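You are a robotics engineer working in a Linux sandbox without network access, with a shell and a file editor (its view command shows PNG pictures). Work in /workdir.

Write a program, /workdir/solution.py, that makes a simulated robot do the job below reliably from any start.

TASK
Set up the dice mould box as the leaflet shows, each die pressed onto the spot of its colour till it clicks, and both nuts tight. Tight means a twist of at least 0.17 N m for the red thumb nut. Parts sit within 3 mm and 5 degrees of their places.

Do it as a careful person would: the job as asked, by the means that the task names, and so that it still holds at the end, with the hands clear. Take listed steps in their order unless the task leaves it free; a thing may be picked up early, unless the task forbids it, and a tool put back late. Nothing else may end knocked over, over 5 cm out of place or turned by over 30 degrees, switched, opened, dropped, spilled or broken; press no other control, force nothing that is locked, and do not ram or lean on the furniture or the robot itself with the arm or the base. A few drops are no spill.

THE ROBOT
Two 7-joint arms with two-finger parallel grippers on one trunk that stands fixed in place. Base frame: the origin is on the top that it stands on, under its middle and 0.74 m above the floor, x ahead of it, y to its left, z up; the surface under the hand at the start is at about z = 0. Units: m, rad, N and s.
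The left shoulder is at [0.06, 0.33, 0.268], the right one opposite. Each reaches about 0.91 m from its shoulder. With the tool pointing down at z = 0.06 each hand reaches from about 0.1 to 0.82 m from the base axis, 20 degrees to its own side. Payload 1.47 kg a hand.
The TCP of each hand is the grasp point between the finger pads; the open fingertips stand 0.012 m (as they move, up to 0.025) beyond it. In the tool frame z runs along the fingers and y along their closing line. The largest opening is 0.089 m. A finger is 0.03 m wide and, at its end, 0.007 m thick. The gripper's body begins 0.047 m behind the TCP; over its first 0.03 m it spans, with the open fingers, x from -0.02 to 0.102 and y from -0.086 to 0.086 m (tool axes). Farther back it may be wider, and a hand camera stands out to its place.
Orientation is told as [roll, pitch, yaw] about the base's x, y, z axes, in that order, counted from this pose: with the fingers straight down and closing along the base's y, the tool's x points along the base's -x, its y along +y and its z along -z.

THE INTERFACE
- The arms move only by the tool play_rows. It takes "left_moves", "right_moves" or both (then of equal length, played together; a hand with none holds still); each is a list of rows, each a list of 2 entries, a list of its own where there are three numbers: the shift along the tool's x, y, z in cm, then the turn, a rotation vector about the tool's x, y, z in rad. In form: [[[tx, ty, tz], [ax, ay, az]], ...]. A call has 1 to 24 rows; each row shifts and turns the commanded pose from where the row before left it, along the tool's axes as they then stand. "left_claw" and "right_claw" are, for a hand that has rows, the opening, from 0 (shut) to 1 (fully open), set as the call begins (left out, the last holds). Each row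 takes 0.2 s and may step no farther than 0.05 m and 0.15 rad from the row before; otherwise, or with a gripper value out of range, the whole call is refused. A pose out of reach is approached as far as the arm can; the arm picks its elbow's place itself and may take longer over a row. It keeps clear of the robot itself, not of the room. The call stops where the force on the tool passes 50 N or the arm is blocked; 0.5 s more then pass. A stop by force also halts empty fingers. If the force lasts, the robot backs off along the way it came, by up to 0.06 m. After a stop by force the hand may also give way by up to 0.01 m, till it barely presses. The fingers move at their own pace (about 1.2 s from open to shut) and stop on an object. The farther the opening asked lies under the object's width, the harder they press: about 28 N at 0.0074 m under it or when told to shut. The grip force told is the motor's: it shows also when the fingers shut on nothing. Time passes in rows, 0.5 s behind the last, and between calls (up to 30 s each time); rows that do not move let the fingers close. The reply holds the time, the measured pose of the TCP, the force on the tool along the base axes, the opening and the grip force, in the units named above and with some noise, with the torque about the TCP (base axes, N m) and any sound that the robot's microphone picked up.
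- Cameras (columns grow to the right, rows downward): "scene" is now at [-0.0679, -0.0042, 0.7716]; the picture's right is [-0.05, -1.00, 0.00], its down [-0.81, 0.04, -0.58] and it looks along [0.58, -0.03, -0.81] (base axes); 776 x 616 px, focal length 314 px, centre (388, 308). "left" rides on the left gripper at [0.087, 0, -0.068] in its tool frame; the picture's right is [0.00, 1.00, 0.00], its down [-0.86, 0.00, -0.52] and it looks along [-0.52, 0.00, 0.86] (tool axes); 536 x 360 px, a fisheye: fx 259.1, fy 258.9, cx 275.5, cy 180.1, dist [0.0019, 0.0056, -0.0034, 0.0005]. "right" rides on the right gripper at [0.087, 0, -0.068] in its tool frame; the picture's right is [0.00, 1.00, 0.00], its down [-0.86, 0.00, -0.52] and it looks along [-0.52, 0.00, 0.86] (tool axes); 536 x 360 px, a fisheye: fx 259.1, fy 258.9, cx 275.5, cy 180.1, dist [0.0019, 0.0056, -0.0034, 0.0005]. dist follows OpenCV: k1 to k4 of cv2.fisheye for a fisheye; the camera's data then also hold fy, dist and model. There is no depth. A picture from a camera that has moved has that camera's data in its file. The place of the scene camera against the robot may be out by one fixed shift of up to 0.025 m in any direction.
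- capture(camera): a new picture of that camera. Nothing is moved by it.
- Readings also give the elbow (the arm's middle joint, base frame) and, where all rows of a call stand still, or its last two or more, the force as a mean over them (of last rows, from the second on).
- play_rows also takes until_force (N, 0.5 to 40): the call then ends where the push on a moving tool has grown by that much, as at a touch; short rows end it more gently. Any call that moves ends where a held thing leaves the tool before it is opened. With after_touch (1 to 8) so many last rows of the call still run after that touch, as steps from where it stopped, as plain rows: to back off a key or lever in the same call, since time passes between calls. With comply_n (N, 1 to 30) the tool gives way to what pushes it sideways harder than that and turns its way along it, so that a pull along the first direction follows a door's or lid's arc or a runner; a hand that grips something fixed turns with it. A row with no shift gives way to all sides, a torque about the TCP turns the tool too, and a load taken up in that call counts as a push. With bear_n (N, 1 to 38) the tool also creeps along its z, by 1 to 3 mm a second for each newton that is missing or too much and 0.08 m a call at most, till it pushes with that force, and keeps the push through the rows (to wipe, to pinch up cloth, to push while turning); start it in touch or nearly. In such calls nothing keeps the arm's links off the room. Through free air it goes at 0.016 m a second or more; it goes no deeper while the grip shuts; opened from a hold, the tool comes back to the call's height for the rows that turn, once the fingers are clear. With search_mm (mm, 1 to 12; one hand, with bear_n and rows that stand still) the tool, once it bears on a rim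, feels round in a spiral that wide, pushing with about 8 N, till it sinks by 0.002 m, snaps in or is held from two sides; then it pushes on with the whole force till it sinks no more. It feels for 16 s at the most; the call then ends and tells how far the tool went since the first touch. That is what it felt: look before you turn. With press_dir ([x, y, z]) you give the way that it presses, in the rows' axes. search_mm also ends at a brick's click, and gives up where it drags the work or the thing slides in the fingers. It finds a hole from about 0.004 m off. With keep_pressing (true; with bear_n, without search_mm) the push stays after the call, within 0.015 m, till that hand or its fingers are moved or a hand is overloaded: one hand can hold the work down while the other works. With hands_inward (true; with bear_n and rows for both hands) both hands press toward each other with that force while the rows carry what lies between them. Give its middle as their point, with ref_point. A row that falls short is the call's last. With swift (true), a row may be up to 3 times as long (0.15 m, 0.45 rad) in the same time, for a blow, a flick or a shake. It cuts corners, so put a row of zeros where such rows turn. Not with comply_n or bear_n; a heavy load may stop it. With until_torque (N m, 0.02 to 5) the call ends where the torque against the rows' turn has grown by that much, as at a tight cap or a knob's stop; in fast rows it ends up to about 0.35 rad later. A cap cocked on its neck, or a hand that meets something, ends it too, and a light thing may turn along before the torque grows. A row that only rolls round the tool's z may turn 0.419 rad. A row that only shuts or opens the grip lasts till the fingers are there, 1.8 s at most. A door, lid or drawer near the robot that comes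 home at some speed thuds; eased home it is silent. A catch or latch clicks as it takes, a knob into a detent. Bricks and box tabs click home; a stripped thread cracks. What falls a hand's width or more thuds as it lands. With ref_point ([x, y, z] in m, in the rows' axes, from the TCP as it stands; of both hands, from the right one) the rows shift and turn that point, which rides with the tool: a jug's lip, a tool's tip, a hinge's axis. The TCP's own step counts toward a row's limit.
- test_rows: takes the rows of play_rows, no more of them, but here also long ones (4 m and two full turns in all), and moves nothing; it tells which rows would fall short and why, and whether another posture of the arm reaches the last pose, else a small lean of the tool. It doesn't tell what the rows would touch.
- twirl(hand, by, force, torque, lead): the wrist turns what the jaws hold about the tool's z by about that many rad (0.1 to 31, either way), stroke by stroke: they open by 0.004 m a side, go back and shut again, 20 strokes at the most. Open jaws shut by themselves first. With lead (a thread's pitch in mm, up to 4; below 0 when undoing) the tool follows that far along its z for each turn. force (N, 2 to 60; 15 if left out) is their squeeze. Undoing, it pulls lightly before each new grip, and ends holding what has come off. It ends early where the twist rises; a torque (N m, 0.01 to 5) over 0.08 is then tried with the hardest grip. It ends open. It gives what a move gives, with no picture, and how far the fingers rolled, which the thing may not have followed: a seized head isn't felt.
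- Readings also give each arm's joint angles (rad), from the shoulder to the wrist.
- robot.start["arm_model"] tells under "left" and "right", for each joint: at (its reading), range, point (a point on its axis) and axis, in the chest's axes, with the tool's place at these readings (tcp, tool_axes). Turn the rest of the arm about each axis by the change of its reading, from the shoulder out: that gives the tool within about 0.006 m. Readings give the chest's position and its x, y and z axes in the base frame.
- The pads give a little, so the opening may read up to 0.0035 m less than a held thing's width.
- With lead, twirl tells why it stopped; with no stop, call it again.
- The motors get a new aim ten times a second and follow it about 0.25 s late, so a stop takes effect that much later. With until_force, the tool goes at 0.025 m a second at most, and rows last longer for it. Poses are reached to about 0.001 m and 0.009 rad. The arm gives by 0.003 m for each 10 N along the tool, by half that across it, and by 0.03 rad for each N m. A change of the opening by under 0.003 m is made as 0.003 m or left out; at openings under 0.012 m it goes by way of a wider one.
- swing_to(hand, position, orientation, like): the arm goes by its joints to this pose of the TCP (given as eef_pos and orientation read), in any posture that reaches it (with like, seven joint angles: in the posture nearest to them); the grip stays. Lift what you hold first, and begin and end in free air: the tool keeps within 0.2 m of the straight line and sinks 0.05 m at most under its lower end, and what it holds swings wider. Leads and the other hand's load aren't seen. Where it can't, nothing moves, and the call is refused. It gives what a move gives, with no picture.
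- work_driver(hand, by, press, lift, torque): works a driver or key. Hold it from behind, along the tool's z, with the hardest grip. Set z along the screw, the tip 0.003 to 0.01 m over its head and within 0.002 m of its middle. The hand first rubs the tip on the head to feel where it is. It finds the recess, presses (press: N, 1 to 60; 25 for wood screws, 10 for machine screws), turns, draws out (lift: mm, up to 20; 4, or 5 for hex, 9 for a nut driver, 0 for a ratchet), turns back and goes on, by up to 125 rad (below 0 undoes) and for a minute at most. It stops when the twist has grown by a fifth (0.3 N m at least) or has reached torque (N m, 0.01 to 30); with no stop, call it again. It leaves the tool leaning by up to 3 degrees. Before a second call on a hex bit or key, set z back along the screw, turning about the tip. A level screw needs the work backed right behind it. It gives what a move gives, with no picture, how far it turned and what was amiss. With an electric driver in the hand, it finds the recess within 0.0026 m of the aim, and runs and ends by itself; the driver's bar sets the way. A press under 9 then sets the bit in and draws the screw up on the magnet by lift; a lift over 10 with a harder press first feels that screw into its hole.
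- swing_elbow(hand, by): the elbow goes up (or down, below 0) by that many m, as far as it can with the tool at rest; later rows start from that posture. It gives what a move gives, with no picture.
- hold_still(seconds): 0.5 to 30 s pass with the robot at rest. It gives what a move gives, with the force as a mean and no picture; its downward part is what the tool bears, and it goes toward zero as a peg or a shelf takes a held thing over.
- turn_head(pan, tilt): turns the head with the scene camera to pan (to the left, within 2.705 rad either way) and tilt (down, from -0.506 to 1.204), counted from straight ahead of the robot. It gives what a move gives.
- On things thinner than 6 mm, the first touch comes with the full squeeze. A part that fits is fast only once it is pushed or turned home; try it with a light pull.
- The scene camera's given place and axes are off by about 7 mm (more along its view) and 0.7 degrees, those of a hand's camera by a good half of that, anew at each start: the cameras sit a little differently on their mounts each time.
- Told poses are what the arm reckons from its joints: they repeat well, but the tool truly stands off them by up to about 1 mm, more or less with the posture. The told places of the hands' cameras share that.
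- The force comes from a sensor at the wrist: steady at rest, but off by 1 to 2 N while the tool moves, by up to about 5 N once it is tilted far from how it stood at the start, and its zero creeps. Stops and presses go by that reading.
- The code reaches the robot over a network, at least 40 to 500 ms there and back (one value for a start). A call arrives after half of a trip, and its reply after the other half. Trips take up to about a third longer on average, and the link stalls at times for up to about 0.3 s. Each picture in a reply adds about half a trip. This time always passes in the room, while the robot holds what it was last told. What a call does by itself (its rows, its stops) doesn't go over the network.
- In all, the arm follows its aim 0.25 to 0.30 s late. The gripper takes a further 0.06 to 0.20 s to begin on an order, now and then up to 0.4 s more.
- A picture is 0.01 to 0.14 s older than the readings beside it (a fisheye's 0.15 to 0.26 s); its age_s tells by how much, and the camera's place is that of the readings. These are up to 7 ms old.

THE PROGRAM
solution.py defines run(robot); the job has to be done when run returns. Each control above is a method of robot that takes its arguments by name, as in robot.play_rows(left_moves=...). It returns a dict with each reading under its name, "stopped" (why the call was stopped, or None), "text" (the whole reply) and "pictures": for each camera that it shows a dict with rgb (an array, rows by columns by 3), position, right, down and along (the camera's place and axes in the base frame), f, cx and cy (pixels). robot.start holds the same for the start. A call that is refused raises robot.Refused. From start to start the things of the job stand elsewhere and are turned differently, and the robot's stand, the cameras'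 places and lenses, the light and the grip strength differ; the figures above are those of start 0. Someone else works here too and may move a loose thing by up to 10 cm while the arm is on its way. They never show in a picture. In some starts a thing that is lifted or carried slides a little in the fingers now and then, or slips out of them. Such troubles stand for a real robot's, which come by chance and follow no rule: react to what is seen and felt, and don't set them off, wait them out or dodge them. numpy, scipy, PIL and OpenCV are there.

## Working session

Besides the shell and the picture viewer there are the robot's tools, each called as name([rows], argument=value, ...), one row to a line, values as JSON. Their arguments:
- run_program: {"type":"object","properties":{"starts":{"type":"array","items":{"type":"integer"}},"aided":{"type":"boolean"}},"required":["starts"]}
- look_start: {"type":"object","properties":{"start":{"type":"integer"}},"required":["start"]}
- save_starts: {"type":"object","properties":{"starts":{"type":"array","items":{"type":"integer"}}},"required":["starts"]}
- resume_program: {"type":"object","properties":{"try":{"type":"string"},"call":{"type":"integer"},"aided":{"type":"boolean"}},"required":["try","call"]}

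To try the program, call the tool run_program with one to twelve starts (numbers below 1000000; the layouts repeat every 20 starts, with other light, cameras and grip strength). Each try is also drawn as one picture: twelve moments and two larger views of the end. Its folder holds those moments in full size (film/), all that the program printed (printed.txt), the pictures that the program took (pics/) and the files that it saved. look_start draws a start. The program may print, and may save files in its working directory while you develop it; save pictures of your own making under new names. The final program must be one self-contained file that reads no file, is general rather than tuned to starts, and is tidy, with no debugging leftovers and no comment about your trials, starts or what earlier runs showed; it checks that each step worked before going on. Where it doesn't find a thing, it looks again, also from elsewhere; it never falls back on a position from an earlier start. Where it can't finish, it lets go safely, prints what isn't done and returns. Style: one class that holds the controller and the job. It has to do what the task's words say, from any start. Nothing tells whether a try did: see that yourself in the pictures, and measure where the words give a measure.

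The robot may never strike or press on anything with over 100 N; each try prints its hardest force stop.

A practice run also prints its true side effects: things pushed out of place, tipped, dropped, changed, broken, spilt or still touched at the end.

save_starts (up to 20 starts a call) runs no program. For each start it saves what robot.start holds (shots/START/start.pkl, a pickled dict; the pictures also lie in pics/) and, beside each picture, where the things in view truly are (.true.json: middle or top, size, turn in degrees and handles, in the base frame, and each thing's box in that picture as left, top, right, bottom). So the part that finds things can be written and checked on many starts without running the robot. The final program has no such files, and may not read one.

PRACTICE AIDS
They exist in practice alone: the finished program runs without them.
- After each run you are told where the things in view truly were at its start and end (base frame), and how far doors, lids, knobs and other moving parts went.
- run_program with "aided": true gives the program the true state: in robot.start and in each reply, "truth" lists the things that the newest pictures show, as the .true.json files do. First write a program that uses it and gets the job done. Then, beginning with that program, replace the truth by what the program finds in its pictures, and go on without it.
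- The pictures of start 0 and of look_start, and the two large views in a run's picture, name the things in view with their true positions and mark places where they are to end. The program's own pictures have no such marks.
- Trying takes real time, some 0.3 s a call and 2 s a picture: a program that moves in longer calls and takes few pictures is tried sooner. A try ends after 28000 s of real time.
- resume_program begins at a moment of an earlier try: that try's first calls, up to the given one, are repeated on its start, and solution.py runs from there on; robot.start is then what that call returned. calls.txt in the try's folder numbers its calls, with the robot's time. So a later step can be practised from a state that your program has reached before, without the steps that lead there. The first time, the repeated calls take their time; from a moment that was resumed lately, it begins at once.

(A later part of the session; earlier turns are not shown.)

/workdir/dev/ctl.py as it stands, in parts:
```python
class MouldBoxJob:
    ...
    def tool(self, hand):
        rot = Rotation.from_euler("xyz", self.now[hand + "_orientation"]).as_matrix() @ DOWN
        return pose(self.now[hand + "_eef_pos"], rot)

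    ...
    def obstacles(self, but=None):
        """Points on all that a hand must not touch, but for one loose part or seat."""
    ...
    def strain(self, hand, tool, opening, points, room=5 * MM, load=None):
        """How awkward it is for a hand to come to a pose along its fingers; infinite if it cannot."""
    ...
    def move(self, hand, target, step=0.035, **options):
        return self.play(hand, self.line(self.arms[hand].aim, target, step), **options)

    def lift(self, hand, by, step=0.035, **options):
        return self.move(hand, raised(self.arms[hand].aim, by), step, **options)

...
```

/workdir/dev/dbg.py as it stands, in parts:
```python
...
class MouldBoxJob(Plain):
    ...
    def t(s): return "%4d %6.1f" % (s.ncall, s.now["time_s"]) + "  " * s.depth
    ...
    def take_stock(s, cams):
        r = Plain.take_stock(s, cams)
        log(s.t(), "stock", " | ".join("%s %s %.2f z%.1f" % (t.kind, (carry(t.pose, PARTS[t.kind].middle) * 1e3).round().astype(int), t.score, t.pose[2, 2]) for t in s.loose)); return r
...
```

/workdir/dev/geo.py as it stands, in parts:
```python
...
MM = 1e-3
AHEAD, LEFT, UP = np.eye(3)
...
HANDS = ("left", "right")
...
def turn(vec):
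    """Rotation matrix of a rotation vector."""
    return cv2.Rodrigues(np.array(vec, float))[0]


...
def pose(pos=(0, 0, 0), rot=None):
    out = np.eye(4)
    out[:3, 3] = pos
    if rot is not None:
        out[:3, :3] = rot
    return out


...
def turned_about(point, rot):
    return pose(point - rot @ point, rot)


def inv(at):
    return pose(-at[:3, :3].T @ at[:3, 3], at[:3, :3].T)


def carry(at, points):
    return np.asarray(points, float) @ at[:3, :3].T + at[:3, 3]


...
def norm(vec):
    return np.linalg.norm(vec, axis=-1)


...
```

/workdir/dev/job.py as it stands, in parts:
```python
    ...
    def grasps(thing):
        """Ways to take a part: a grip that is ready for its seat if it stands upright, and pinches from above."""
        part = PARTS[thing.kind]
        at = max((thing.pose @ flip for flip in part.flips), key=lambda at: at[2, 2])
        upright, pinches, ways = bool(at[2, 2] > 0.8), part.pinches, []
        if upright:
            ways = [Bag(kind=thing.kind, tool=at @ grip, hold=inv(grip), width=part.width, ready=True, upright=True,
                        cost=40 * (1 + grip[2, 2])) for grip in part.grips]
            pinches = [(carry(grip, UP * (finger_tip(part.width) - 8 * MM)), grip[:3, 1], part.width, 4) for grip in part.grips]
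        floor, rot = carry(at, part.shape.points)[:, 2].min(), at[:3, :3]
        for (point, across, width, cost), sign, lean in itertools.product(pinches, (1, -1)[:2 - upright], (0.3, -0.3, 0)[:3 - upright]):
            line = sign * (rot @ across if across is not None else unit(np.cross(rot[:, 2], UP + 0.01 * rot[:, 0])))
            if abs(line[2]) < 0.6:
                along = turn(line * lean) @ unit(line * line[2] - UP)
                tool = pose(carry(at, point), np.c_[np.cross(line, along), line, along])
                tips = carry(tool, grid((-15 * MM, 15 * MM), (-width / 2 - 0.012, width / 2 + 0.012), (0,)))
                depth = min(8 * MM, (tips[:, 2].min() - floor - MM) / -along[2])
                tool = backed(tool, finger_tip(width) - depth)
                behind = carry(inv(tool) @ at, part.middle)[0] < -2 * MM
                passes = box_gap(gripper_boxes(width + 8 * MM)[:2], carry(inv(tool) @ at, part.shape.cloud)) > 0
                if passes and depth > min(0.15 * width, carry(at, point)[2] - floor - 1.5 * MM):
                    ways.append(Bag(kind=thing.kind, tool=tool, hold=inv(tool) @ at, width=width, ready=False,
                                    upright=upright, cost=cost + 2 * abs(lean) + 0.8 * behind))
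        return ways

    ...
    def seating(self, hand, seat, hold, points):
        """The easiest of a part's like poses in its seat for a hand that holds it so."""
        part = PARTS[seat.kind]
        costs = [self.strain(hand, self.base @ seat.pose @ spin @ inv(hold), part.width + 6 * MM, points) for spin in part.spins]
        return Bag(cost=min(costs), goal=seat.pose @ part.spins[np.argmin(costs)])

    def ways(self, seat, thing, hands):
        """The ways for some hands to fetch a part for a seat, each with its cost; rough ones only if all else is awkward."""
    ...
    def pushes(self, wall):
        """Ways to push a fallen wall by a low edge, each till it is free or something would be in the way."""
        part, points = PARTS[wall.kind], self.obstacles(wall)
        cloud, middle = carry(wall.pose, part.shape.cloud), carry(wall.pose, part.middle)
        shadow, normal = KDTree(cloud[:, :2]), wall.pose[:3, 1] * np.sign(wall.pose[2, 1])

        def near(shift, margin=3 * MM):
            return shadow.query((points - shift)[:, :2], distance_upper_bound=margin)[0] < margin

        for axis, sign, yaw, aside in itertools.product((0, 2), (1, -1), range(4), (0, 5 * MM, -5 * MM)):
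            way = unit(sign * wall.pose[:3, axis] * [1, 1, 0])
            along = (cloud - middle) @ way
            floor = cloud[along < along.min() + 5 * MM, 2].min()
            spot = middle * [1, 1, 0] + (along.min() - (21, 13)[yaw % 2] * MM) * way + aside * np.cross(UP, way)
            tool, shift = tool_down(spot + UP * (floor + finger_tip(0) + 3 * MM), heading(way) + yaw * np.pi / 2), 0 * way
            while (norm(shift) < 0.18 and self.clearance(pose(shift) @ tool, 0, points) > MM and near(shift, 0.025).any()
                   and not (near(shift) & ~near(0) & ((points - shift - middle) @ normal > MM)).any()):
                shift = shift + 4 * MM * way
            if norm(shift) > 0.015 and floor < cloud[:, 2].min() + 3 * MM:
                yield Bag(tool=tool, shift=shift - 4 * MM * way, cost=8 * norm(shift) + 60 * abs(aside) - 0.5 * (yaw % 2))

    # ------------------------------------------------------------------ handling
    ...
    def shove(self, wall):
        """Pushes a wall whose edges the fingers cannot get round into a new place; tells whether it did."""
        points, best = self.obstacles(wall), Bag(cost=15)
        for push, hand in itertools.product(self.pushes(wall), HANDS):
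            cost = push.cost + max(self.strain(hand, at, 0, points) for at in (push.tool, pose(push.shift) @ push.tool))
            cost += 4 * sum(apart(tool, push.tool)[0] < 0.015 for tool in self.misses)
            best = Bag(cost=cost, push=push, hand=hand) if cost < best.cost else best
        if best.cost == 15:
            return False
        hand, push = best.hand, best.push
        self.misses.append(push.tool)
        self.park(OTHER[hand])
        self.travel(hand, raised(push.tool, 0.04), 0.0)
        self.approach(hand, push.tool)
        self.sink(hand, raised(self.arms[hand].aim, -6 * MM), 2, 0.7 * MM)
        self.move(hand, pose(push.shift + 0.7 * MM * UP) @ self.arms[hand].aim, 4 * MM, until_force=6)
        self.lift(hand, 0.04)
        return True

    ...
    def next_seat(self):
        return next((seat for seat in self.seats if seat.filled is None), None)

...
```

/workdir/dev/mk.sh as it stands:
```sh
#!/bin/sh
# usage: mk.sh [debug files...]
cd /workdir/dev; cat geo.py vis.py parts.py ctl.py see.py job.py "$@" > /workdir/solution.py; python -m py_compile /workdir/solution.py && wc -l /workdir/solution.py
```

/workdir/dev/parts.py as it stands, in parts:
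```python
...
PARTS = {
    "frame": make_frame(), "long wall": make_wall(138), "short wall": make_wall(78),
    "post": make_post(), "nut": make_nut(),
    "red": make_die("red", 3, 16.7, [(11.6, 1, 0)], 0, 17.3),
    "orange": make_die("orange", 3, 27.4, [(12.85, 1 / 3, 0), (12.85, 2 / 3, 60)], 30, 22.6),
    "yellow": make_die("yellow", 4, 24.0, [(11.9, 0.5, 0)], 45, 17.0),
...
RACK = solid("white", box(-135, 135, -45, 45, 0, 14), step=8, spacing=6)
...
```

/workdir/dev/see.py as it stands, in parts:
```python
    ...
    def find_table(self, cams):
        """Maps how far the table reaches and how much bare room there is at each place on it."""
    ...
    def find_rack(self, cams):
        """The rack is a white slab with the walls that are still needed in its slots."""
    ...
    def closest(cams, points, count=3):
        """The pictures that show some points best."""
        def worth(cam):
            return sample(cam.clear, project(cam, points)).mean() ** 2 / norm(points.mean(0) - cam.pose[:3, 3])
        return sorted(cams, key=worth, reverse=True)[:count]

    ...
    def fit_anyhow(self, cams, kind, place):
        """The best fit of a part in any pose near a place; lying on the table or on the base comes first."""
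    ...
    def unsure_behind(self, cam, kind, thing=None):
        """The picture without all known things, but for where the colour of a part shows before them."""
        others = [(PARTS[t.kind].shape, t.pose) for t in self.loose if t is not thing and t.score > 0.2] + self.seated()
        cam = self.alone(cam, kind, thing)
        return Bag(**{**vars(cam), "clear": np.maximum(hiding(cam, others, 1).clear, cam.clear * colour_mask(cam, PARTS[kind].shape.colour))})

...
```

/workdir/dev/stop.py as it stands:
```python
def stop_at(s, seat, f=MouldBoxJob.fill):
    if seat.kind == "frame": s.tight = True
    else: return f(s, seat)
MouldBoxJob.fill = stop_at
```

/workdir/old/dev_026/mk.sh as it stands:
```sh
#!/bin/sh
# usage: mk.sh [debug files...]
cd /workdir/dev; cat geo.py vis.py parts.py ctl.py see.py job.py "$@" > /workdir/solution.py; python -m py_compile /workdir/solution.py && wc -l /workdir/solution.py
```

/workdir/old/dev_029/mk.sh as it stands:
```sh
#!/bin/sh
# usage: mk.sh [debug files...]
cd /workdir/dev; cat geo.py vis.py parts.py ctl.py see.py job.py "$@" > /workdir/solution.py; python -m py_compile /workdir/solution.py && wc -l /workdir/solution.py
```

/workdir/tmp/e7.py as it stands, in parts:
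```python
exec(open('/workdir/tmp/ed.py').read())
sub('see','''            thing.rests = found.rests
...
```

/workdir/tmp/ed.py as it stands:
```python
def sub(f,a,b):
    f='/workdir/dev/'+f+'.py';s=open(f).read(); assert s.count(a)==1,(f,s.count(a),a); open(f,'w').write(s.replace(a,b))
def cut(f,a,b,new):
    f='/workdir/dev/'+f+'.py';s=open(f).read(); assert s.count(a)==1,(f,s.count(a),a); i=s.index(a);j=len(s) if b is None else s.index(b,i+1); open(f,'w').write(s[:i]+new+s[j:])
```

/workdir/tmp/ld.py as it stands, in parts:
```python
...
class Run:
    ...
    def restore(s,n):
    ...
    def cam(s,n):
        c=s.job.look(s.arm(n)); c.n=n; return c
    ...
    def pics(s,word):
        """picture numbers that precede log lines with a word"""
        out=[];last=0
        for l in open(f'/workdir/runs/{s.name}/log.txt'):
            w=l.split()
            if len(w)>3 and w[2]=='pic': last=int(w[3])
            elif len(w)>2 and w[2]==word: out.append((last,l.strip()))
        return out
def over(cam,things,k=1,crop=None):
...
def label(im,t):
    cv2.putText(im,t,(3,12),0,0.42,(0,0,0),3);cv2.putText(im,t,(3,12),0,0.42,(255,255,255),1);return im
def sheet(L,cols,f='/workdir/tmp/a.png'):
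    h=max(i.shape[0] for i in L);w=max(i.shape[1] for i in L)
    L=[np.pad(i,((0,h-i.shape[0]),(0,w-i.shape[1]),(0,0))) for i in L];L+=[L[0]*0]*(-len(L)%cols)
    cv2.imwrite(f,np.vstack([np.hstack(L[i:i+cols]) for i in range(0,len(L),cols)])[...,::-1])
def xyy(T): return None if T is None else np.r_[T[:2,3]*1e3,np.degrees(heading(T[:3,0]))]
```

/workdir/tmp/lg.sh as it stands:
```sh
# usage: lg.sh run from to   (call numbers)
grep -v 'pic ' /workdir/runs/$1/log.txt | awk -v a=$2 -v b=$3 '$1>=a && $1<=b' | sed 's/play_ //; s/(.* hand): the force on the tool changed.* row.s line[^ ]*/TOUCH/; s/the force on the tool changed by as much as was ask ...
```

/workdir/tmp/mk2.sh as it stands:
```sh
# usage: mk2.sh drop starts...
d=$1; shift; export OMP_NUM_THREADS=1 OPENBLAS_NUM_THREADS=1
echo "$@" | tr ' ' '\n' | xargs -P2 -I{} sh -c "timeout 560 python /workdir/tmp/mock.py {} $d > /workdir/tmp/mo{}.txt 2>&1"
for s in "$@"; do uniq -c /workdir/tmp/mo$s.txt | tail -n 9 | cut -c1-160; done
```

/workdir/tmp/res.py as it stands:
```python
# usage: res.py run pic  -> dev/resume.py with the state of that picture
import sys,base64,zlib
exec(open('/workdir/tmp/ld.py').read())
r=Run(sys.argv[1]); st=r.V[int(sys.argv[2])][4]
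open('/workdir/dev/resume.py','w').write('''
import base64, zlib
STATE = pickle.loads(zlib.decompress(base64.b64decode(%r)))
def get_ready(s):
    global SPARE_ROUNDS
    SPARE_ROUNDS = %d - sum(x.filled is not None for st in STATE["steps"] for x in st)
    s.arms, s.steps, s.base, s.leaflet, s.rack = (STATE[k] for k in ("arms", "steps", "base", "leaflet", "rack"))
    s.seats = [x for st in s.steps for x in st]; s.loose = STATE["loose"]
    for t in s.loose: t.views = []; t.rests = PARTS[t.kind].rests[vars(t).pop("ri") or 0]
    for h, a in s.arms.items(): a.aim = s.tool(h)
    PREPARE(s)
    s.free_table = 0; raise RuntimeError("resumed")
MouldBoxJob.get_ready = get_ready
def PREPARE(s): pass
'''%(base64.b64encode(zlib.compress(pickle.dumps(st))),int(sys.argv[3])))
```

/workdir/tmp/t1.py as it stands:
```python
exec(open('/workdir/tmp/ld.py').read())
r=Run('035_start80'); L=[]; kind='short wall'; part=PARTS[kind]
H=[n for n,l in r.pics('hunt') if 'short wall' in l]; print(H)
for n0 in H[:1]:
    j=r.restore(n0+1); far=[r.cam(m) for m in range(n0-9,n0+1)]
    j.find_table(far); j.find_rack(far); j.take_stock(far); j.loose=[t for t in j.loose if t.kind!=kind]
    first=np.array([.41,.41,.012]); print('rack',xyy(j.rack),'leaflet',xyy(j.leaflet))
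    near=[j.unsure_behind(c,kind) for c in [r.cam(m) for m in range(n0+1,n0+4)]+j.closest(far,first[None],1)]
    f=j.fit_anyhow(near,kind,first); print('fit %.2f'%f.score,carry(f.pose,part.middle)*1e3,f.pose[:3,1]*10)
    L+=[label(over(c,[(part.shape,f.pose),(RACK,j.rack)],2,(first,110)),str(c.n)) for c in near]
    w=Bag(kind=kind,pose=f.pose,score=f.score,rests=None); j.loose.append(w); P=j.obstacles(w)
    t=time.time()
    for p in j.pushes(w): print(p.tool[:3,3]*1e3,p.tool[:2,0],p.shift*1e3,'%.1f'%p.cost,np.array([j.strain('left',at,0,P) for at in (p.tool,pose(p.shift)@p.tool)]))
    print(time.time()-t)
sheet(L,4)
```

```bash
cd /workdir && export OMP_NUM_THREADS=1 && python - <<'E'
exec(open('/workdir/tmp/ed.py').read())
sub('job',"def near(shift, margin=3 * MM):","def near(shift, margin):")
sub('job',"(0, 5 * MM, -5 * MM)):\n            way","(0, 12 * MM, -12 * MM)):\n            way")
sub('job',"(near(shift) & ~near(0) & ((points - shift - middle) @ normal > MM))","(near(shift, 3 * MM) & ~near(0, 6 * MM) & ((points - shift - middle) @ normal > 4 * MM))")
E
timeout 500 python tmp/t1.py
```

```text
[22, 47, 60]
rack [461.5 326.2  88.8] leaflet [299.6  19.8  -2.6]
fit 0.63 [412.7 411.9  12.6] [-4.8  0.1  8.8]
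[402.  472.2  27.2] [0. 1.] [  -4. -176.    0.] 2.2 [0.6 0.8]
[401.9 464.2  27.2] [-1.  0.] [  -4. -176.    0.] 1.7 [ 3. inf]
[402.  472.2  27.2] [-0. -1.] [  -4. -176.    0.] 2.2 [0.8 0.8]
[401.9 464.2  27.2] [ 1. -0.] [  -4. -176.    0.] 1.7 [1.5 1.4]
[399.3 352.1  27.3] [-0. -1.] [  2.6 112.    0. ] 1.6 [0.8 0.8]
[399.5 360.1  27.3] [ 1. -0.] [  2.6 112.    0. ] 1.1 [1.5 1.1]
[399.3 352.1  27.3] [0. 1.] [  2.6 112.    0. ] 1.6 [0.8 0.6]
[399.5 360.1  27.3] [-1.  0.] [  2.6 112.    0. ] 1.1 [inf 2.5]
[368.8 412.8  27.2] [-1.  0.] [32.  -0.7  0. ] 0.3 [2.4 3.5]
[369.  424.8  27.2] [-1.  0.] [32.  -0.7  0. ] 1.0 [2.3 3.4]
[368.5 400.8  27.2] [-1.  0.] [32.  -0.7  0. ] 1.0 [2.6 3.6]
[376.8 412.7  27.2] [-0. -1.] [24.  -0.5  0. ] -0.3 [0.9 0.8]
[377.  424.7  27.2] [-0. -1.] [24.  -0.5  0. ] 0.4 [0.9 0.8]
[376.5 400.7  27.2] [-0. -1.] [24.  -0.5  0. ] 0.4 [0.9 0.8]
[368.8 412.8  27.2] [ 1. -0.] [32.  -0.7  0. ] 0.3 [0.6 1.5]
[369.  424.8  27.2] [ 1. -0.] [32.  -0.7  0. ] 1.0 [0.6 1.5]
[368.5 400.8  27.2] [ 1. -0.] [32.  -0.7  0. ] 1.0 [0.6 1.5]
[376.8 412.7  27.2] [0. 1.] [24.  -0.5  0. ] -0.3 [0.7 0.7]
[377.  424.7  27.2] [0. 1.] [24.  -0.5  0. ] 0.4 [0.7 0.7]
[376.5 400.7  27.2] [0. 1.] [24.  -0.5  0. ] 0.4 [0.8 0.7]
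2.94506573677063
```

```bash
cd /workdir && export OMP_NUM_THREADS=1 && python - <<'E'
exec(open('/workdir/tmp/ed.py').read())
sub('job',"""        self.move(hand, pose(push.shift + 0.7 * MM * UP) @ self.arms[hand].aim, 4 * MM, until_force=6)
""","""        self.lift(hand, 2 * MM)
        self.move(hand, pose(push.shift) @ self.arms[hand].aim, 4 * MM, until_force=8)
""")
E
python tmp/res.py 031_start80 85 8 && sh dev/mk.sh dbg.py resume.py stop.py; grep -n "shove" -A14 runs/035_start80/log.txt | head -40 | cut -c1-200
```

```text
1964 /workdir/solution.py
79: 123 1494.2   shove short wall
80: 123 1494.2     shove -> False
81- 123 1494.2   !! fill no short wall part is in reach
82- 123 1494.2 free_hands
83- 123 1494.2 survey short wall
84- 125 1499.7   . play_ l 5 _claw=0 [460.3 458.8 319.9] F [ 0.2  0.3 -0.2] w0.0    
85- 127 1501.2   pic 26 left
86- 129 1505.1   . play_ l 8 _claw=0 [543.7 199.3 319.1] F [-0.3  0.9 -0.2] w0.0    
87- 131 1506.6   pic 27 left
88- 133 1509.7   . play_ l 4 _claw=0 [441.9 109.8 319.8] F [0.  0.5 0. ] w0.0    
89- 135 1511.2   pic 28 left
90- 137 1514.4   . play_ l 5 _claw=0 [273.1 117.9 329.6] F [-0.2  0.8 -0.2] w0.0    
91- 139 1515.9   pic 29 left
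92- 141 1521.2   . play_ l 14 _claw=0 [306.  535.6 329.6] F [-0.2  0.8  0.2] w0.0    q-0.4,-0.6,-0.3,2.2,-0.1,1.4
93- 143 1522.7   pic 30 left
94- 145 1525.2   . play_ l 1  [306.8 535.  339.7] F [-0.3  0.8 -0.1] w0.0    
--
157: 241 1672.6   shove short wall
158- 242 1678.3     . swing l 0  [369.9 410.3 359.5] F [-0.4  0.9  0.2] w59.7    q-0.2,-0.5,-0.0,2.1,-0.0,1.5
159- 244 1682.4     . play_ l 13 _claw=0 [375.8 412.3  66.1] F [-0.2  0.8  0.2] w0.0    
160- 245 1686.1     . play_ l 13 force=5 [376.1 412.4  26.1] F [0.  0.8 0.2] w0.0    
161- 246 1688.0     . play_ l 9 force=2 [376.1 412.9  24.7] F [0.1 1.  0.4] w0.0 stopped in row 5 (left hand): the force on the tool changed by as much as was asked; the commanded pose now li   
162- 247 1690.0     . play_ l 6 force=6 [384.7 413.1  25.3] F [0.1 0.8 0.2] w0.0 stopped in row 5 (left hand): the force on the tool changed by as much as was asked; the commanded pose now li   
163- 248 1691.4     . play_ l 2  [384.2 412.   65. ] F [-0.2  0.7  0.3] w0.0    
164: 248 1691.4     shove -> True
165- 248 1691.4   survey short wall
166- 250 1695.5     . play_ l 13 _claw=0 [460.  457.8 319.5] F [-0.1  0.6  0.1] w0.0    
167- 252 1697.0     pic 51 left
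168- 254 1700.8     . play_ l 8 _claw=0 [543.1 198.5 318.4] F [0.1 0.9 0.2] w0.0    
169- 256 1702.3     pic 52 left
170- 258 1705.6     . play_ l 4 _claw=0 [440.8 110.3 319.9] F [-0.1  0.6  0.2] w0.0    
171- 260 1707.2     pic 53 left
172- 262 1710.5     . play_ l 5 _claw=0 [271.7 118.3 329.9] F [-0.2  0.6 -0.1] w0.0    
173- 264 1712.0     pic 54 left
174- 266 1717.2     . play_ l 14 _claw=0 [305.3 536.1 330.7] F [-0.2  0.7  0.3] w0.0    q-0.4,-0.6,-0.3,2.2,-0.1,1.4
175- 268 1718.7     pic 55 left
176- 270 1721.2     . play_ l 1  [305.3 535.3 340.4] F [0.  0.9 0.1] w0.0    
177- 272 1724.5     . play_ r 5 _claw=0 [ 458.7 -459.6  318.8] F [-0.1 -1.   0.4] w0.0    
178- 274 1726.0     pic 56 right
--
```

resume_program(try="031_start80", call=724, aided=true)

```text
start 80: the program ran to its end; ended at 2212 s after 537 calls; force stops 0; side effects: none; picture: runs/036_start80/film.png
truly, at the start (base frame, m): mould base middle [0.526, 0.01, 0.044], turned -150.0 degrees; grooved post middle [0.364, 0.166, 0.029], turned 78.0 degrees; grooved post middle [0.596, 0.255, 0.029], turned -12.0 degrees; grooved post middle [0.338, 0.214, 0.029], turned 29.0 degrees; grooved post middle [0.541, 0.184, 0.029], turned -93.0 degrees; long acrylic wall middle [0.433, 0.275, 0.03], turned 89.0 degrees; long acrylic wall middle [0.489, 0.274, 0.03], turned 89.0 degrees; short acrylic wall middle [0.436, 0.41, 0.03], turned 89.0 degrees; short acrylic wall middle [0.492, 0.409, 0.03], turned 89.0 degrees; clamp frame middle [0.435, -0.3, 0.005], turned 88.0 degrees; red four-sided die middle [0.336, -0.128, 0.006], turned 6.0 degrees; orange six-sided die middle [0.613, -0.339, 0.01], turned -174.0 degrees; yellow eight-sided die middle [0.528, -0.232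, 0.009], turned 177.0 degrees; green ten-sided die middle [0.664, -0.368, 0.01], turned -130.0 degrees; pink percentile die middle [0.552, -0.325, 0.01], turned -15.0 degrees; blue twelve-sided die middle [0.566, -0.173, 0.01], turned 177.0 degrees
truly, at the end (base frame, m): mould base middle [0.526, 0.01, 0.044], turned -150.0 degrees; grooved post middle [0.483, -0.066, 0.036], turned 30.0 degrees; grooved post middle [0.568, 0.087, 0.036], turned -60.0 degrees; grooved post middle [0.613, 0.009, 0.036], turned 29.0 degrees; grooved post middle [0.438, 0.012, 0.036], turned -150.0 degrees; long acrylic wall middle [0.504, 0.05, 0.039], turned 30.0 degrees; long acrylic wall middle [0.547, -0.029, 0.039], turned -150.0 degrees; short acrylic wall middle [0.536, 0.509, 0.002], turned 89.0 degrees; short acrylic wall middle [0.462, -0.028, 0.039], turned -60.0 degrees; clamp frame middle [0.435, -0.3, 0.005], turned 88.0 degrees; red four-sided die middle [0.577, 0.02, 0.03], turned -81.0 degrees; orange six-sided die middle [0.548, 0.003, 0.035], turned -138.0 degrees; yellow eight-sided die middle [0.521, -0.013, 0.033], turned -34.0 degrees; green ten-sided die middle [0.493, -0.029, 0.033], turned -126.0 degrees; pink percentile die middle [0.547, 0.041, 0.033], turned -114.0 degrees; blue twelve-sided die middle [0.518, 0.024, 0.033], turned 153.0 degrees
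Setback: resumed
Not done: the short wall part, the frame part, the nut part, the nut part, tightening the nuts.
t=2212 calls=537 pics=104 cpu=85 mem=239
```

```bash
cd /workdir && cat tmp/ev.sh; grep -v " \. \| pic " runs/036_start80/log.txt | cut -c1-230; grep -n "shove short" -A10 runs/036_start80/log.txt | cut -c1-170 | head -70
```

```text
# usage: ev.sh run [pattern]
grep -v ' \. \|pic \|stock' /workdir/runs/$1/log.txt | grep "${2:-.}" | sed 's/  */ /g' | cut -c1-130
   0 1315.0 free_hands
   5 1324.8 survey short wall
  50 1383.5   base True 0.45 [ 0.2 -0.1 -0. ] 4.5
  50 1383.5   stock frame [ 435 -300    5] 0.84 z1.0 | short wall [430 413  30] 0.19 z1.0 | nut [541 427   7] 0.84 z1.0 | nut [319 306   7] 0.74 z1.0
  50 1383.5   hunt short wall 
  66 1417.9     hunt -> True
  66 1417.9 fill short wall
  66 1417.9   shove short wall
  74 1440.0     shove -> True
  74 1440.0   survey short wall
 118 1499.0     base True 0.46 [ 0.2  0.  -0. ] -0.5
 118 1499.0     stock frame [ 436 -300    5] 0.84 z1.0 | short wall [430 414  29] 0.28 z1.0 | nut [541 427   7] 0.82 z1.0 | nut [319 306   7] 0.76 z1.0
 118 1499.0     hunt short wall 
 134 1531.1       hunt -> True
 134 1531.1 fill short wall
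 134 1531.1   shove short wall
 143 1560.4     shove -> True
 143 1560.4   survey short wall
 187 1618.8     base True 0.46 [ 0.1 -0.2 -0. ] -0.3
 187 1618.8     stock frame [ 436 -300    5] 0.83 z1.0 | short wall [395 520   2] 0.81 z0.0 | nut [541 427   7] 0.83 z1.0 | nut [319 306   7] 0.77 z1.0
 187 1618.8     hunt short wall 
 202 1649.2       hunt -> True
 202 1649.2 fill short wall
 202 1649.2   shove short wall
 209 1669.4     shove -> True
 209 1669.4   survey short wall
 254 1728.5     base True 0.47 [-0.1  0.5  0. ] -1.5
 254 1728.5     stock frame [ 436 -300    5] 0.84 z1.0 | short wall [395 513   2] 0.80 z0.0 | nut [541 427   7] 0.82 z1.0 | nut [319 306   7] 0.78 z1.0
 254 1728.5     hunt short wall 
 269 1759.6       hunt -> True
 269 1759.6 fill short wall
 269 1759.6   shove short wall
 276 1778.8     shove -> True
 276 1778.8   survey short wall
 321 1838.2     base True 0.46 [-0.1 -0.7 -0. ] 1.6
 321 1838.2     stock frame [ 436 -300    5] 0.82 z1.0 | short wall [395 520   2] 0.80 z0.0 | nut [541 427   7] 0.80 z1.0 | nut [319 306   7] 0.76 z1.0
 321 1838.2     hunt short wall 
 336 1869.7       hunt -> True
 336 1869.7 fill short wall
 336 1869.7   shove short wall
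 343 1889.2     shove -> True
 343 1889.2   survey short wall
 387 1946.8     base True 0.45 [ 0.1  0.5 -0. ] -0.3
 387 1946.8     stock frame [ 435 -300    5] 0.84 z1.0 | short wall [387 520   2] 0.83 z0.0 | nut [541 427   7] 0.80 z1.0 | nut [319 306   7] 0.69 z1.0
 387 1946.8     hunt short wall 
 402 1978.2       hunt -> True
 402 1978.2 fill short wall
 402 1978.2   shove short wall
 411 2010.7     shove -> True
 411 2010.7   survey short wall
 455 2068.7     base True 0.45 [ 0.2 -0.3 -0. ] -0.2
 455 2068.7     stock frame [ 436 -300    5] 0.85 z1.0 | short wall [536 520   2] 0.78 z0.0 | nut [541 427   7] 0.79 z1.0 | nut [319 306   7] 0.71 z1.0
 455 2068.7     hunt short wall 
 471 2101.8       hunt -> True
 471 2101.8 fill short wall
 471 2101.8   shove short wall
 478 2123.7     shove -> True
 478 2123.7   survey short wall
 522 2180.8     base True 0.47 [-0.  0. -0.] 0.3
 522 2180.8     stock frame [ 436 -300    5] 0.84 z1.0 | short wall [537 511   2] 0.84 z0.0 | nut [541 427   7] 0.86 z1.0 | nut [319 306   7] 0.77 z1.0
 522 2180.8     hunt short wall 
 537 2212.2       hunt -> True
 537 2212.2 free_hands
43:  66 1417.9   shove short wall
44-  67 1424.6     . swing l 0  [369.7 411.  359.9] F [-0.1  0.6  0.3] w59.7    q-0.3,-0.5,-0.0,2.1,-0.0,1.5
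45-  69 1429.6     . play_ l 13 _claw=0 [376.3 412.4  66.7] F [-0.1  0.6  0.4] w0.0    
46-  70 1433.3     . play_ l 13 force=5 [376.5 412.3  26.4] F [-0.1  0.6  0.1] w0.0    
47-  71 1435.3     . play_ l 9 force=2 [376.6 412.4  24.6] F [0.3 0.6 0.9] w0.0 stopped in row 5 (left hand): the force on the tool changed by as much as was asked; the c
48-  72 1436.5     . play_ l 1  [376.3 412.2  26.5] F [-0.1  0.3  0.3] w0.0    
49-  73 1438.6     . play_ l 9 force=8 [387.4 412.7  26.6] F [0.  0.5 0.2] w0.0 stopped in row 6 (left hand): the force on the tool changed by as much as was asked; the c
50-  74 1440.0     . play_ l 2  [386.8 411.3  66.3] F [-0.3  0.4  0. ] w0.0    
51-  74 1440.0     shove -> True
52-  74 1440.0   survey short wall
53-  76 1444.1     . play_ l 13 _claw=0 [458.9 459.4 319.6] F [ 0.2  0.3 -0.3] w0.0    
--
89: 134 1531.1   shove short wall
90- 135 1537.6     . swing l 0  [379.5 351.9 359.4] F [-0.3  0.9 -0.1] w59.7    q-0.1,-0.5,-0.0,2.1,0.0,1.5
91- 137 1542.3     . play_ l 15 _claw=0 [401.1 352.7  65.5] F [-0.4  0.9  0.1] w0.0    q-0.3,-0.1,0.3,2.7,0.1,0.5
92- 138 1546.8     . play_ l 13 force=5 [401.  352.9  24.7] F [-0.4  0.8  0.1] w0.0    
93- 139 1548.4     . play_ l 9 force=2 [401.1 352.9  24.4] F [-0.5  0.8  0.5] w0.0 stopped in row 3 (left hand): the force on the tool changed by as much as was asked; th
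94- 140 1549.7     . play_ l 1  [400.9 352.7  26.7] F [-0.2  0.8  0.1] w0.0    
95- 141 1555.5     . play_ l 24 force=8 [403.  431.2  26.1] F [-0.4  0.9  0. ] w0.0    q-0.5,0.1,0.2,2.7,-0.0,0.4
96- 142 1558.9     . play_ l 12 force=8 [404.  464.6  26.4] F [-0.6  1.   0.2] w0.0    
97- 143 1560.4     . play_ l 2  [403.6 464.4  66.2] F [-0.4  0.7  0. ] w0.0    
98- 143 1560.4     shove -> True
99- 143 1560.4   survey short wall
--
135: 202 1649.2   shove short wall
136- 204 1659.2     . play_ l 9 _claw=0 [395.2 570.7  66.2] F [-0.2  0.6  0.3] w0.0    
137- 205 1662.8     . play_ l 13 force=5 [395.2 570.3  26. ] F [-0.1  0.7  0.1] w0.0    
138- 206 1664.9     . play_ l 9 force=2 [395.2 570.8  24.6] F [-0.2  0.5  0.5] w0.0 stopped in row 5 (left hand): the force on the tool changed by as much as was asked; t
139- 207 1666.1     . play_ l 1  [395.2 570.8  26.6] F [-0.3  0.6  0.3] w0.0    
140- 208 1667.9     . play_ l 4 force=8 [395.2 558.5  26.6] F [-0.1  0.6  0.2] w0.0    
141- 209 1669.4     . play_ l 2  [394.5 559.1  66.8] F [-0.1  0.8  0.2] w0.0    
142- 209 1669.4     shove -> True
143- 209 1669.4   survey short wall
144- 211 1672.8     . play_ l 9 _claw=0 [459.2 459.7 320.3] F [-0.2  0.3  0.2] w0.0    
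145- 213 1674.3     pic 40 left
--
180: 269 1759.6   shove short wall
181- 271 1768.4     . play_ l 9 _claw=0 [394.7 460.7  67.3] F [-0.2  0.6  0.4] w0.0    
182- 272 1772.1     . play_ l 13 force=5 [394.4 461.1  26.9] F [-0.2  0.5  0.3] w0.0    
183- 273 1774.3     . play_ l 9 force=2 [394.6 461.   24.6] F [0.  0.5 0.5] w0.0 stopped in row 6 (left hand): the force on the tool changed by as much as was asked; the 
184- 274 1775.5     . play_ l 1  [394.5 460.9  26.2] F [0.  0.6 0.3] w0.0    
185- 275 1777.3     . play_ l 4 force=8 [394.2 473.5  26.5] F [-0.1  0.6  0.1] w0.0    
186- 276 1778.8     . play_ l 2  [395.2 473.2  66.6] F [-0.1  0.6  0. ] w0.0    
187- 276 1778.8     shove -> True
188- 276 1778.8   survey short wall
189- 278 1782.0     . play_ l 8 _claw=0 [459.6 458.6 320.6] F [0.1 0.4 0.1] w0.0    
190- 280 1783.5     pic 53 left
--
225: 336 1869.7   shove short wall
226- 338 1878.0     . play_ l 9 _claw=0 [434.3 518.8  68.7] F [-0.2  0.6  0.1] w0.0    
227- 339 1881.6     . play_ l 13 force=5 [433.8 519.3  28.1] F [-0.2  0.8  0.1] w0.0    
228- 340 1884.2     . play_ l 9 force=2 [434.1 519.3  24.6] F [-0.3  0.4  0.5] w0.0 stopped in row 8 (left hand): the force on the tool changed by as much as was asked; t
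229- 341 1885.4     . play_ l 1  [433.9 519.6  26.5] F [-0.2  0.4  0.3] w0.0    
230- 342 1887.6     . play_ l 6 force=8 [417.8 519.3  26.6] F [-0.1  0.3  0.5] w0.0    
231- 343 1889.2     . play_ l 2  [417.8 518.9  67. ] F [-0.2  0.5  0.1] w0.0    
232- 343 1889.2     shove -> True
233- 343 1889.2   survey short wall
234- 345 1893.3     . play_ l 13 _claw=0 [458.5 458.7 319.7] F [-0.2  0.3  0.2] w0.0    
235- 347 1894.8     pic 66 left
--
269: 402 1978.2   shove short wall
270- 404 1989.2     . play_ l 9 _claw=0 [349.5 519.6  66.3] F [-0.3  0.   0.1] w0.0    
271- 405 1992.9     . play_ l 13 force=5 [349.3 520.   26.8] F [-0.3  0.2  0.5] w0.0    
272- 406 1994.9     . play_ l 9 force=2 [349.5 520.2  24.4] F [-0.3  0.2  0.8] w0.0 stopped in row 5 (left hand): the force on the tool changed by as much as was asked; t
273- 407 1996.1     . play_ l 1  [349.2 520.2  26.3] F [-0.2  0.3  0.2] w0.0    
274- 408 2001.9     . play_ l 24 force=8 [426.1 520.   28.2] F [-2.   0.5  5.2] w0.0    q-0.4,0.2,-0.1,2.5,0.0,0.5
275- 409 2007.8     . play_ l 24 force=8 [506.8 519.3  28.5] F [-2.4  0.2  5.8] w0.0    q-0.3,0.4,-0.1,2.2,0.1,0.6
276- 410 2009.2     . play_ l 2 force=8 [510.3 519.4  28.5] F [-2.1  0.5  5.1] w0.0    
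277- 411 2010.7     . play_ l 2  [509.7 518.4  66.4] F [-0.3  0.5  0.2] w0.0    
278- 411 2010.7     shove -> True
```

```bash
cd /workdir && export OMP_NUM_THREADS=1 && cat > tmp/t1.py <<'E'
exec(open('/workdir/tmp/ld.py').read())
r=Run('036_start80'); L=[]; kind='short wall'; part=PARTS[kind]
H=[n for n,l in r.pics('hunt') if 'short wall' in l]; print(H)
for n0,first in ((H[2],(.395,.52,.004)),(H[-1],(.537,.511,.004))):
    j=r.restore(n0+1); far=[r.cam(m) for m in range(n0-9,n0+1)]
    j.find_table(far); j.find_rack(far); j.take_stock(far); j.loose=[t for t in j.loose if t.kind!=kind]
    first=np.array(first); print('rack',xyy(j.rack),'leaflet',xyy(j.leaflet))
    near=[j.unsure_behind(c,kind) for c in [r.cam(m) for m in range(n0+1,n0+4)]+j.closest(far,first[None],1)]
    f=j.fit_anyhow(near,kind,first); print('fit %.2f'%f.score,carry(f.pose,part.middle)*1e3,f.pose[:3,1]*10)
    L+=[label(over(c,[(part.shape,f.pose),(RACK,j.rack)],2,(first,110)),str(c.n)) for c in near]
    w=Bag(kind=kind,pose=f.pose,score=f.score,rests=None); j.loose.append(w); P=j.obstacles(w)
    seat=j.next_seat()
    print([ (h,[round(j.seating(h,seat,inv(g),j.obstacles()).cost,1) for g in part.grips]) for h in HANDS])
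    for y in sorted(j.ways(seat,w,HANDS),key=lambda y:y.cost)[:8]: print(y.hand,'%.1f'%y.cost,y.tool[:3,3]*1e3,y.tool[:3,2]*10,y.opening*1e3, '%.1f'%j.strain(y.hand,y.tool,y.opening,P))
    print(len(j.grasps(w)))
sheet(L,4)
E
timeout 500 python tmp/t1.py
```

```text
[10, 23, 36, 49, 62, 75, 88, 101]
rack [461.9 326.1  88.7] leaflet [299.7  19.9  -2.7]
fit 0.76 [394.7 519.1   1.9] [-0.4  0.  10. ]
[('left', [np.float64(2.3), np.float64(2.3), np.float64(2.0), np.float64(2.0), np.float64(2.2), np.float64(2.2)]), ('right', [np.float64(2.8), np.float64(2.8), np.float64(2.3), np.float64(2.3), np.float64(2.2), np.float64(2.2)])]
0
rack [461.9 326.2 -91.3] leaflet [300.6  19.6  -2.9]
fit 0.79 [535.8 509.8   2.2] [-0.4  0.  10. ]
[('left', [np.float64(2.3), np.float64(2.3), np.float64(2.0), np.float64(2.0), np.float64(2.2), np.float64(2.2)]), ('right', [np.float64(2.8), np.float64(2.8), np.float64(2.3), np.float64(2.3), np.float64(2.2), np.float64(2.2)])]
0
```

```bash
cd /workdir && export OMP_NUM_THREADS=1 && python - <<'E'
exec(open('/workdir/tmp/ed.py').read())
sub('job',"""key=lambda at: at[2, 2])
        upright,""","""key=lambda at: at[2, 2])
        if "wall" in thing.kind and at[2, 2] < 0.1:
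            at = turned_about(carry(at, part.middle), turn(np.cross(at[:3, 2], at[:3, 2] * [1, 1, 0]))) @ at
        upright,""")
sub('job',"""                yield Bag(tool=tool, shift=shift - 4 * MM * way, cost=8 * norm(shift) + 60 * abs(aside) - 0.5 * (yaw % 2))
""","""                cost = 8 * norm(shift) + 60 * abs(aside) - 0.5 * (yaw % 2) + 3 * near(shift, 0.025).any()
                yield Bag(tool=tool, shift=shift - 4 * MM * way, cost=cost)
""")
E
timeout 500 python tmp/t1.py; sh dev/mk.sh dbg.py resume.py stop.py
```

```text
[10, 23, 36, 49, 62, 75, 88, 101]
rack [461.9 326.1  88.7] leaflet [299.7  19.9  -2.7]
fit 0.76 [394.7 519.1   1.9] [-0.4  0.  10. ]
[('left', [np.float64(2.3), np.float64(2.3), np.float64(2.0), np.float64(2.0), np.float64(2.2), np.float64(2.2)]), ('right', [np.float64(2.8), np.float64(2.8), np.float64(2.3), np.float64(2.3), np.float64(2.2), np.float64(2.2)])]
left 7.3 [394.8 558.1  23.9] [  0.  -0. -10.] 66.0 0.7
left 7.4 [394.8 558.1  23.9] [  0.  -0. -10.] 66.0 0.5
left 7.6 [394.6 480.1  23.9] [  0.  -0. -10.] 66.0 1.5
left 7.8 [394.8 558.1  23.9] [  0.  -0. -10.] 58.0 0.7
left 7.9 [394.8 558.1  23.9] [  0.  -0. -10.] 58.0 0.5
left 8.2 [394.6 480.1  23.9] [  0.  -0. -10.] 58.0 1.5
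left 9.1 [394.6 480.1  23.9] [  0.  -0. -10.] 66.0 1.7
left 9.6 [394.6 480.1  23.9] [  0.  -0. -10.] 58.0 1.7
6
rack [461.9 326.2 -91.3] leaflet [300.6  19.6  -2.9]
fit 0.79 [535.8 509.8   2.2] [-0.4  0.  10. ]
[('left', [np.float64(2.3), np.float64(2.3), np.float64(2.0), np.float64(2.0), np.float64(2.2), np.float64(2.2)]), ('right', [np.float64(2.8), np.float64(2.8), np.float64(2.3), np.float64(2.3), np.float64(2.2), np.float64(2.2)])]
left 7.0 [536.4 548.8  24.2] [  0.  -0. -10.] 66.0 0.4
left 7.1 [536.4 548.8  24.2] [  0.  -0. -10.] 66.0 0.2
left 7.5 [536.4 548.8  24.2] [  0.  -0. -10.] 58.0 0.4
left 7.6 [536.4 548.8  24.2] [  0.  -0. -10.] 58.0 0.2
left 10.3 [535.3 470.8  24.2] [  0.  -0. -10.] 58.0 3.7
left 11.8 [535.3 470.8  24.2] [  0.  -0. -10.] 58.0 3.8
left 13.5 [535.8 509.8  24.2] [  0.  -0. -10.] 66.0 0.5
left 14.0 [535.8 509.8  24.2] [  0.  -0. -10.] 58.0 0.5
6
1967 /workdir/solution.py
```

resume_program(try="031_start80", call=724, aided=true)

```text
start 80: the program ran to its end; ended at 1749 s after 257 calls; force stops 0; side effects: none; picture: runs/037_start80/film.png
truly, at the start (base frame, m): mould base middle [0.526, 0.01, 0.044], turned -150.0 degrees; grooved post middle [0.364, 0.166, 0.029], turned 78.0 degrees; grooved post middle [0.596, 0.255, 0.029], turned -12.0 degrees; grooved post middle [0.338, 0.214, 0.029], turned 29.0 degrees; grooved post middle [0.541, 0.184, 0.029], turned -93.0 degrees; long acrylic wall middle [0.433, 0.275, 0.03], turned 89.0 degrees; long acrylic wall middle [0.489, 0.274, 0.03], turned 89.0 degrees; short acrylic wall middle [0.436, 0.41, 0.03], turned 89.0 degrees; short acrylic wall middle [0.492, 0.409, 0.03], turned 89.0 degrees; clamp frame middle [0.435, -0.3, 0.005], turned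 88.0 degrees; red four-sided die middle [0.336, -0.128, 0.006], turned 6.0 degrees; orange six-sided die middle [0.613, -0.339, 0.01], turned -174.0 degrees; yellow eight-sided die middle [0.528, -0.232, 0.009], turned 177.0 degrees; green ten-sided die middle [0.664, -0.368, 0.01], turned -130.0 degrees; pink percentile die middle [0.552, -0.325, 0.01], turned -15.0 degrees; blue twelve-sided die middle [0.566, -0.173, 0.01], turned 177.0 degrees
truly, at the end (base frame, m): mould base middle [0.526, 0.01, 0.044], turned -150.0 degrees; grooved post middle [0.483, -0.066, 0.036], turned 30.0 degrees; grooved post middle [0.568, 0.087, 0.036], turned -60.0 degrees; grooved post middle [0.613, 0.009, 0.036], turned 29.0 degrees; grooved post middle [0.438, 0.012, 0.036], turned -150.0 degrees; long acrylic wall middle [0.504, 0.049, 0.039], turned 30.0 degrees; long acrylic wall middle [0.547, -0.029, 0.039], turned -150.0 degrees; short acrylic wall middle [0.59, 0.049, 0.039], turned -60.0 degrees; short acrylic wall middle [0.462, -0.028, 0.039], turned -60.0 degrees; clamp frame middle [0.435, -0.3, 0.005], turned 88.0 degrees; red four-sided die middle [0.577, 0.02, 0.03], turned -81.0 degrees; orange six-sided die middle [0.548, 0.003, 0.035], turned -138.0 degrees; yellow eight-sided die middle [0.521, -0.013, 0.033], turned -34.0 degrees; green ten-sided die middle [0.493, -0.029, 0.033], turned -126.0 degrees; pink percentile die middle [0.547, 0.041, 0.033], turned -114.0 degrees; blue twelve-sided die middle [0.518, 0.024, 0.033], turned 153.0 degrees
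Setback: resumed
Setback: the fingers met something
Not done: the frame part, the nut part, the nut part.
t=1748 calls=257 pics=44 cpu=26 mem=235
```

```bash
cd /workdir && sh tmp/ev.sh 037_start80 | head -60; cat tmp/sb.sh; sh tmp/sb.sh 037_start80 "fingers met" 14 3
```

```text
 0 1315.0 free_hands
 5 1324.8 survey short wall
 50 1383.7 base True 0.51 [ 0.6 -0.4 -0. ] 4.9
 50 1383.7 fill short wall
 51 1383.7 choose short wall left True 3.4 [430.2 413.4 65. ] open 20
 59 1395.8 inspect short wall 0.47 [-15.9 -5.5 -28.5] truth [-2.3 3.1 12. ]
 60 1395.8 choose short wall left False 12.8 [413.3 368.9 22.9] open 58
 64 1401.0 inspect short wall 0.44 [0.4 3.5 0.1] truth [-2.6 -0.4 11.9]
 65 1401.0 choose short wall left False 12.3 [413.6 372.4 23.1] open 58
 68 1408.5 !! fill the fingers met something
 68 1408.5 free_hands
 72 1414.2 survey short wall
 116 1473.7 base True 0.46 [-0.4 0.3 -0. ] -0.4
 116 1473.7 hunt short wall 
 132 1505.7 hunt -> True
 132 1505.7 fill short wall
 132 1505.7 shove short wall
 141 1535.2 shove -> True
 141 1535.2 survey short wall
 185 1594.7 base True 0.45 [ 0.1 -0.1 -0. ] -2.0
 185 1594.7 hunt short wall 
 200 1625.7 hunt -> True
 200 1625.7 fill short wall
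 201 1625.7 choose short wall left False 7.5 [394.1 557. 24. ] open 66
 205 1635.5 inspect short wall 0.76 [-0.2 -0.1 -0.3] truth [0.2 0.1 0.3]
 206 1635.5 choose short wall left False 6.6 [394. 556.9 23.3] open 66
 211 1647.3 meeting ('2.3', array([350.5, 115.2, 88.8]), array([ 0. , -0.7, -0.7])) cpu 0.8
 211 1647.3 hand_over left 
 215 1655.1 load short wall 1 True 0.80 [ 0.3 0.2 0. -1.5 -17.4 3. ] truth [0.2 1.2 0.7]
 221 1666.4 load short wall 2 True 0.55 [ 0.1 0.1 -0.3 -6. 8.8 -1.5]|0.57 [ 0.1 0.1 -0.1 -4.9 23.2 -4.1]|0.25 [ 3.4 0.3 -6.6 -4.7 
 228 1681.9 put_in right short wall
 233 1692.8 base True 0.63 [-0.3 -0.2 -0. ] 4.2
 241 1712.4 side 1 base 0.07 [ 0.5 -0. -0.5 -0.1 -0.2 -0.1] cpu 0.7
 241 1712.4 load short wall 2 True 0.78 [-0.6 0.2 0.6 -3.1 1. 0.2]|0.79 [-1.2 0.2 1. -2.4 17.9 0.6]|0.80 [-1.4 0.2 -6.8 -2.6 18. 0
 241 1712.4 slot_in right 0.05
 245 1723.6 slot_in -> True
 247 1727.2 feel_top right short wall 0
 250 1734.0 feel_top -> -0.0014999999999999875
 251 1735.5 free_hands
# usage: sb.sh run pattern before after
n=$(grep "!! .*$2" /workdir/runs/$1/log.txt | head -1 | awk '{print $1}'); echo "== $1"; sh /workdir/tmp/lg.sh $1 $((n-${3:-10})) $((n+${4:-0})) ${5:-160}
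== 037_start80
 57 1394.3 . l 2 _claw=0.22 [431. 413.8 114.2] F [-0.1 0.3 0.6] w19.9 
 59 1395.8 inspect short wall 0.47 [-15.9 -5.5 -28.5] truth [-2.3 3.1 12. ]
 60 1395.8 choose short wall left False 12.8 [413.3 368.9 22.9] open 58
 62 1399.5 . l 2 _claw=0.65 [413.9 368.8 72.7] F [-0.1 0.4 0.4] w58.1 
 64 1401.0 inspect short wall 0.44 [0.4 3.5 0.1] truth [-2.6 -0.4 11.9]
 65 1401.0 choose short wall left False 12.3 [413.6 372.4 23.1] open 58
 66 1403.9 . l 1 _claw=0.65 [414.1 372.3 63.2] F [0.3 0.4 0.4] w58.1 
 67 1407.1 . l 13 force=5 [413.9 372.6 35.4] F [-0.8 0.2 2.5] w58.1 row 11 (left hand): TOUCH
 68 1408.5 . l 2 [413.9 372.5 65.5] F [0. 0.4 0.3] w58.1 
 68 1408.5 !! fill the fingers met something
 68 1408.5 free_hands
 70 1410.8 . l 4 [414.2 372.4 105.2] F [0.1 0.3 0.3] w58.1 
```

```bash
cd /workdir && sh dev/mk.sh dbg.py && sh tmp/mk2.sh 0 0 2 3 5
```

```text
1949 /workdir/solution.py
      1 == start 0
      1 Done.
      1 t=1459 calls=877 pics=86 cpu=60 mem=380
      1 == start 2
      1 Done.
      1 t=1515 calls=903 pics=87 cpu=63 mem=383
      1 == start 3
      1 Done.
      1 t=1362 calls=794 pics=86 cpu=59 mem=381
      1 == start 5
      1 Done.
      1 t=1312 calls=783 pics=86 cpu=57 mem=379
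```

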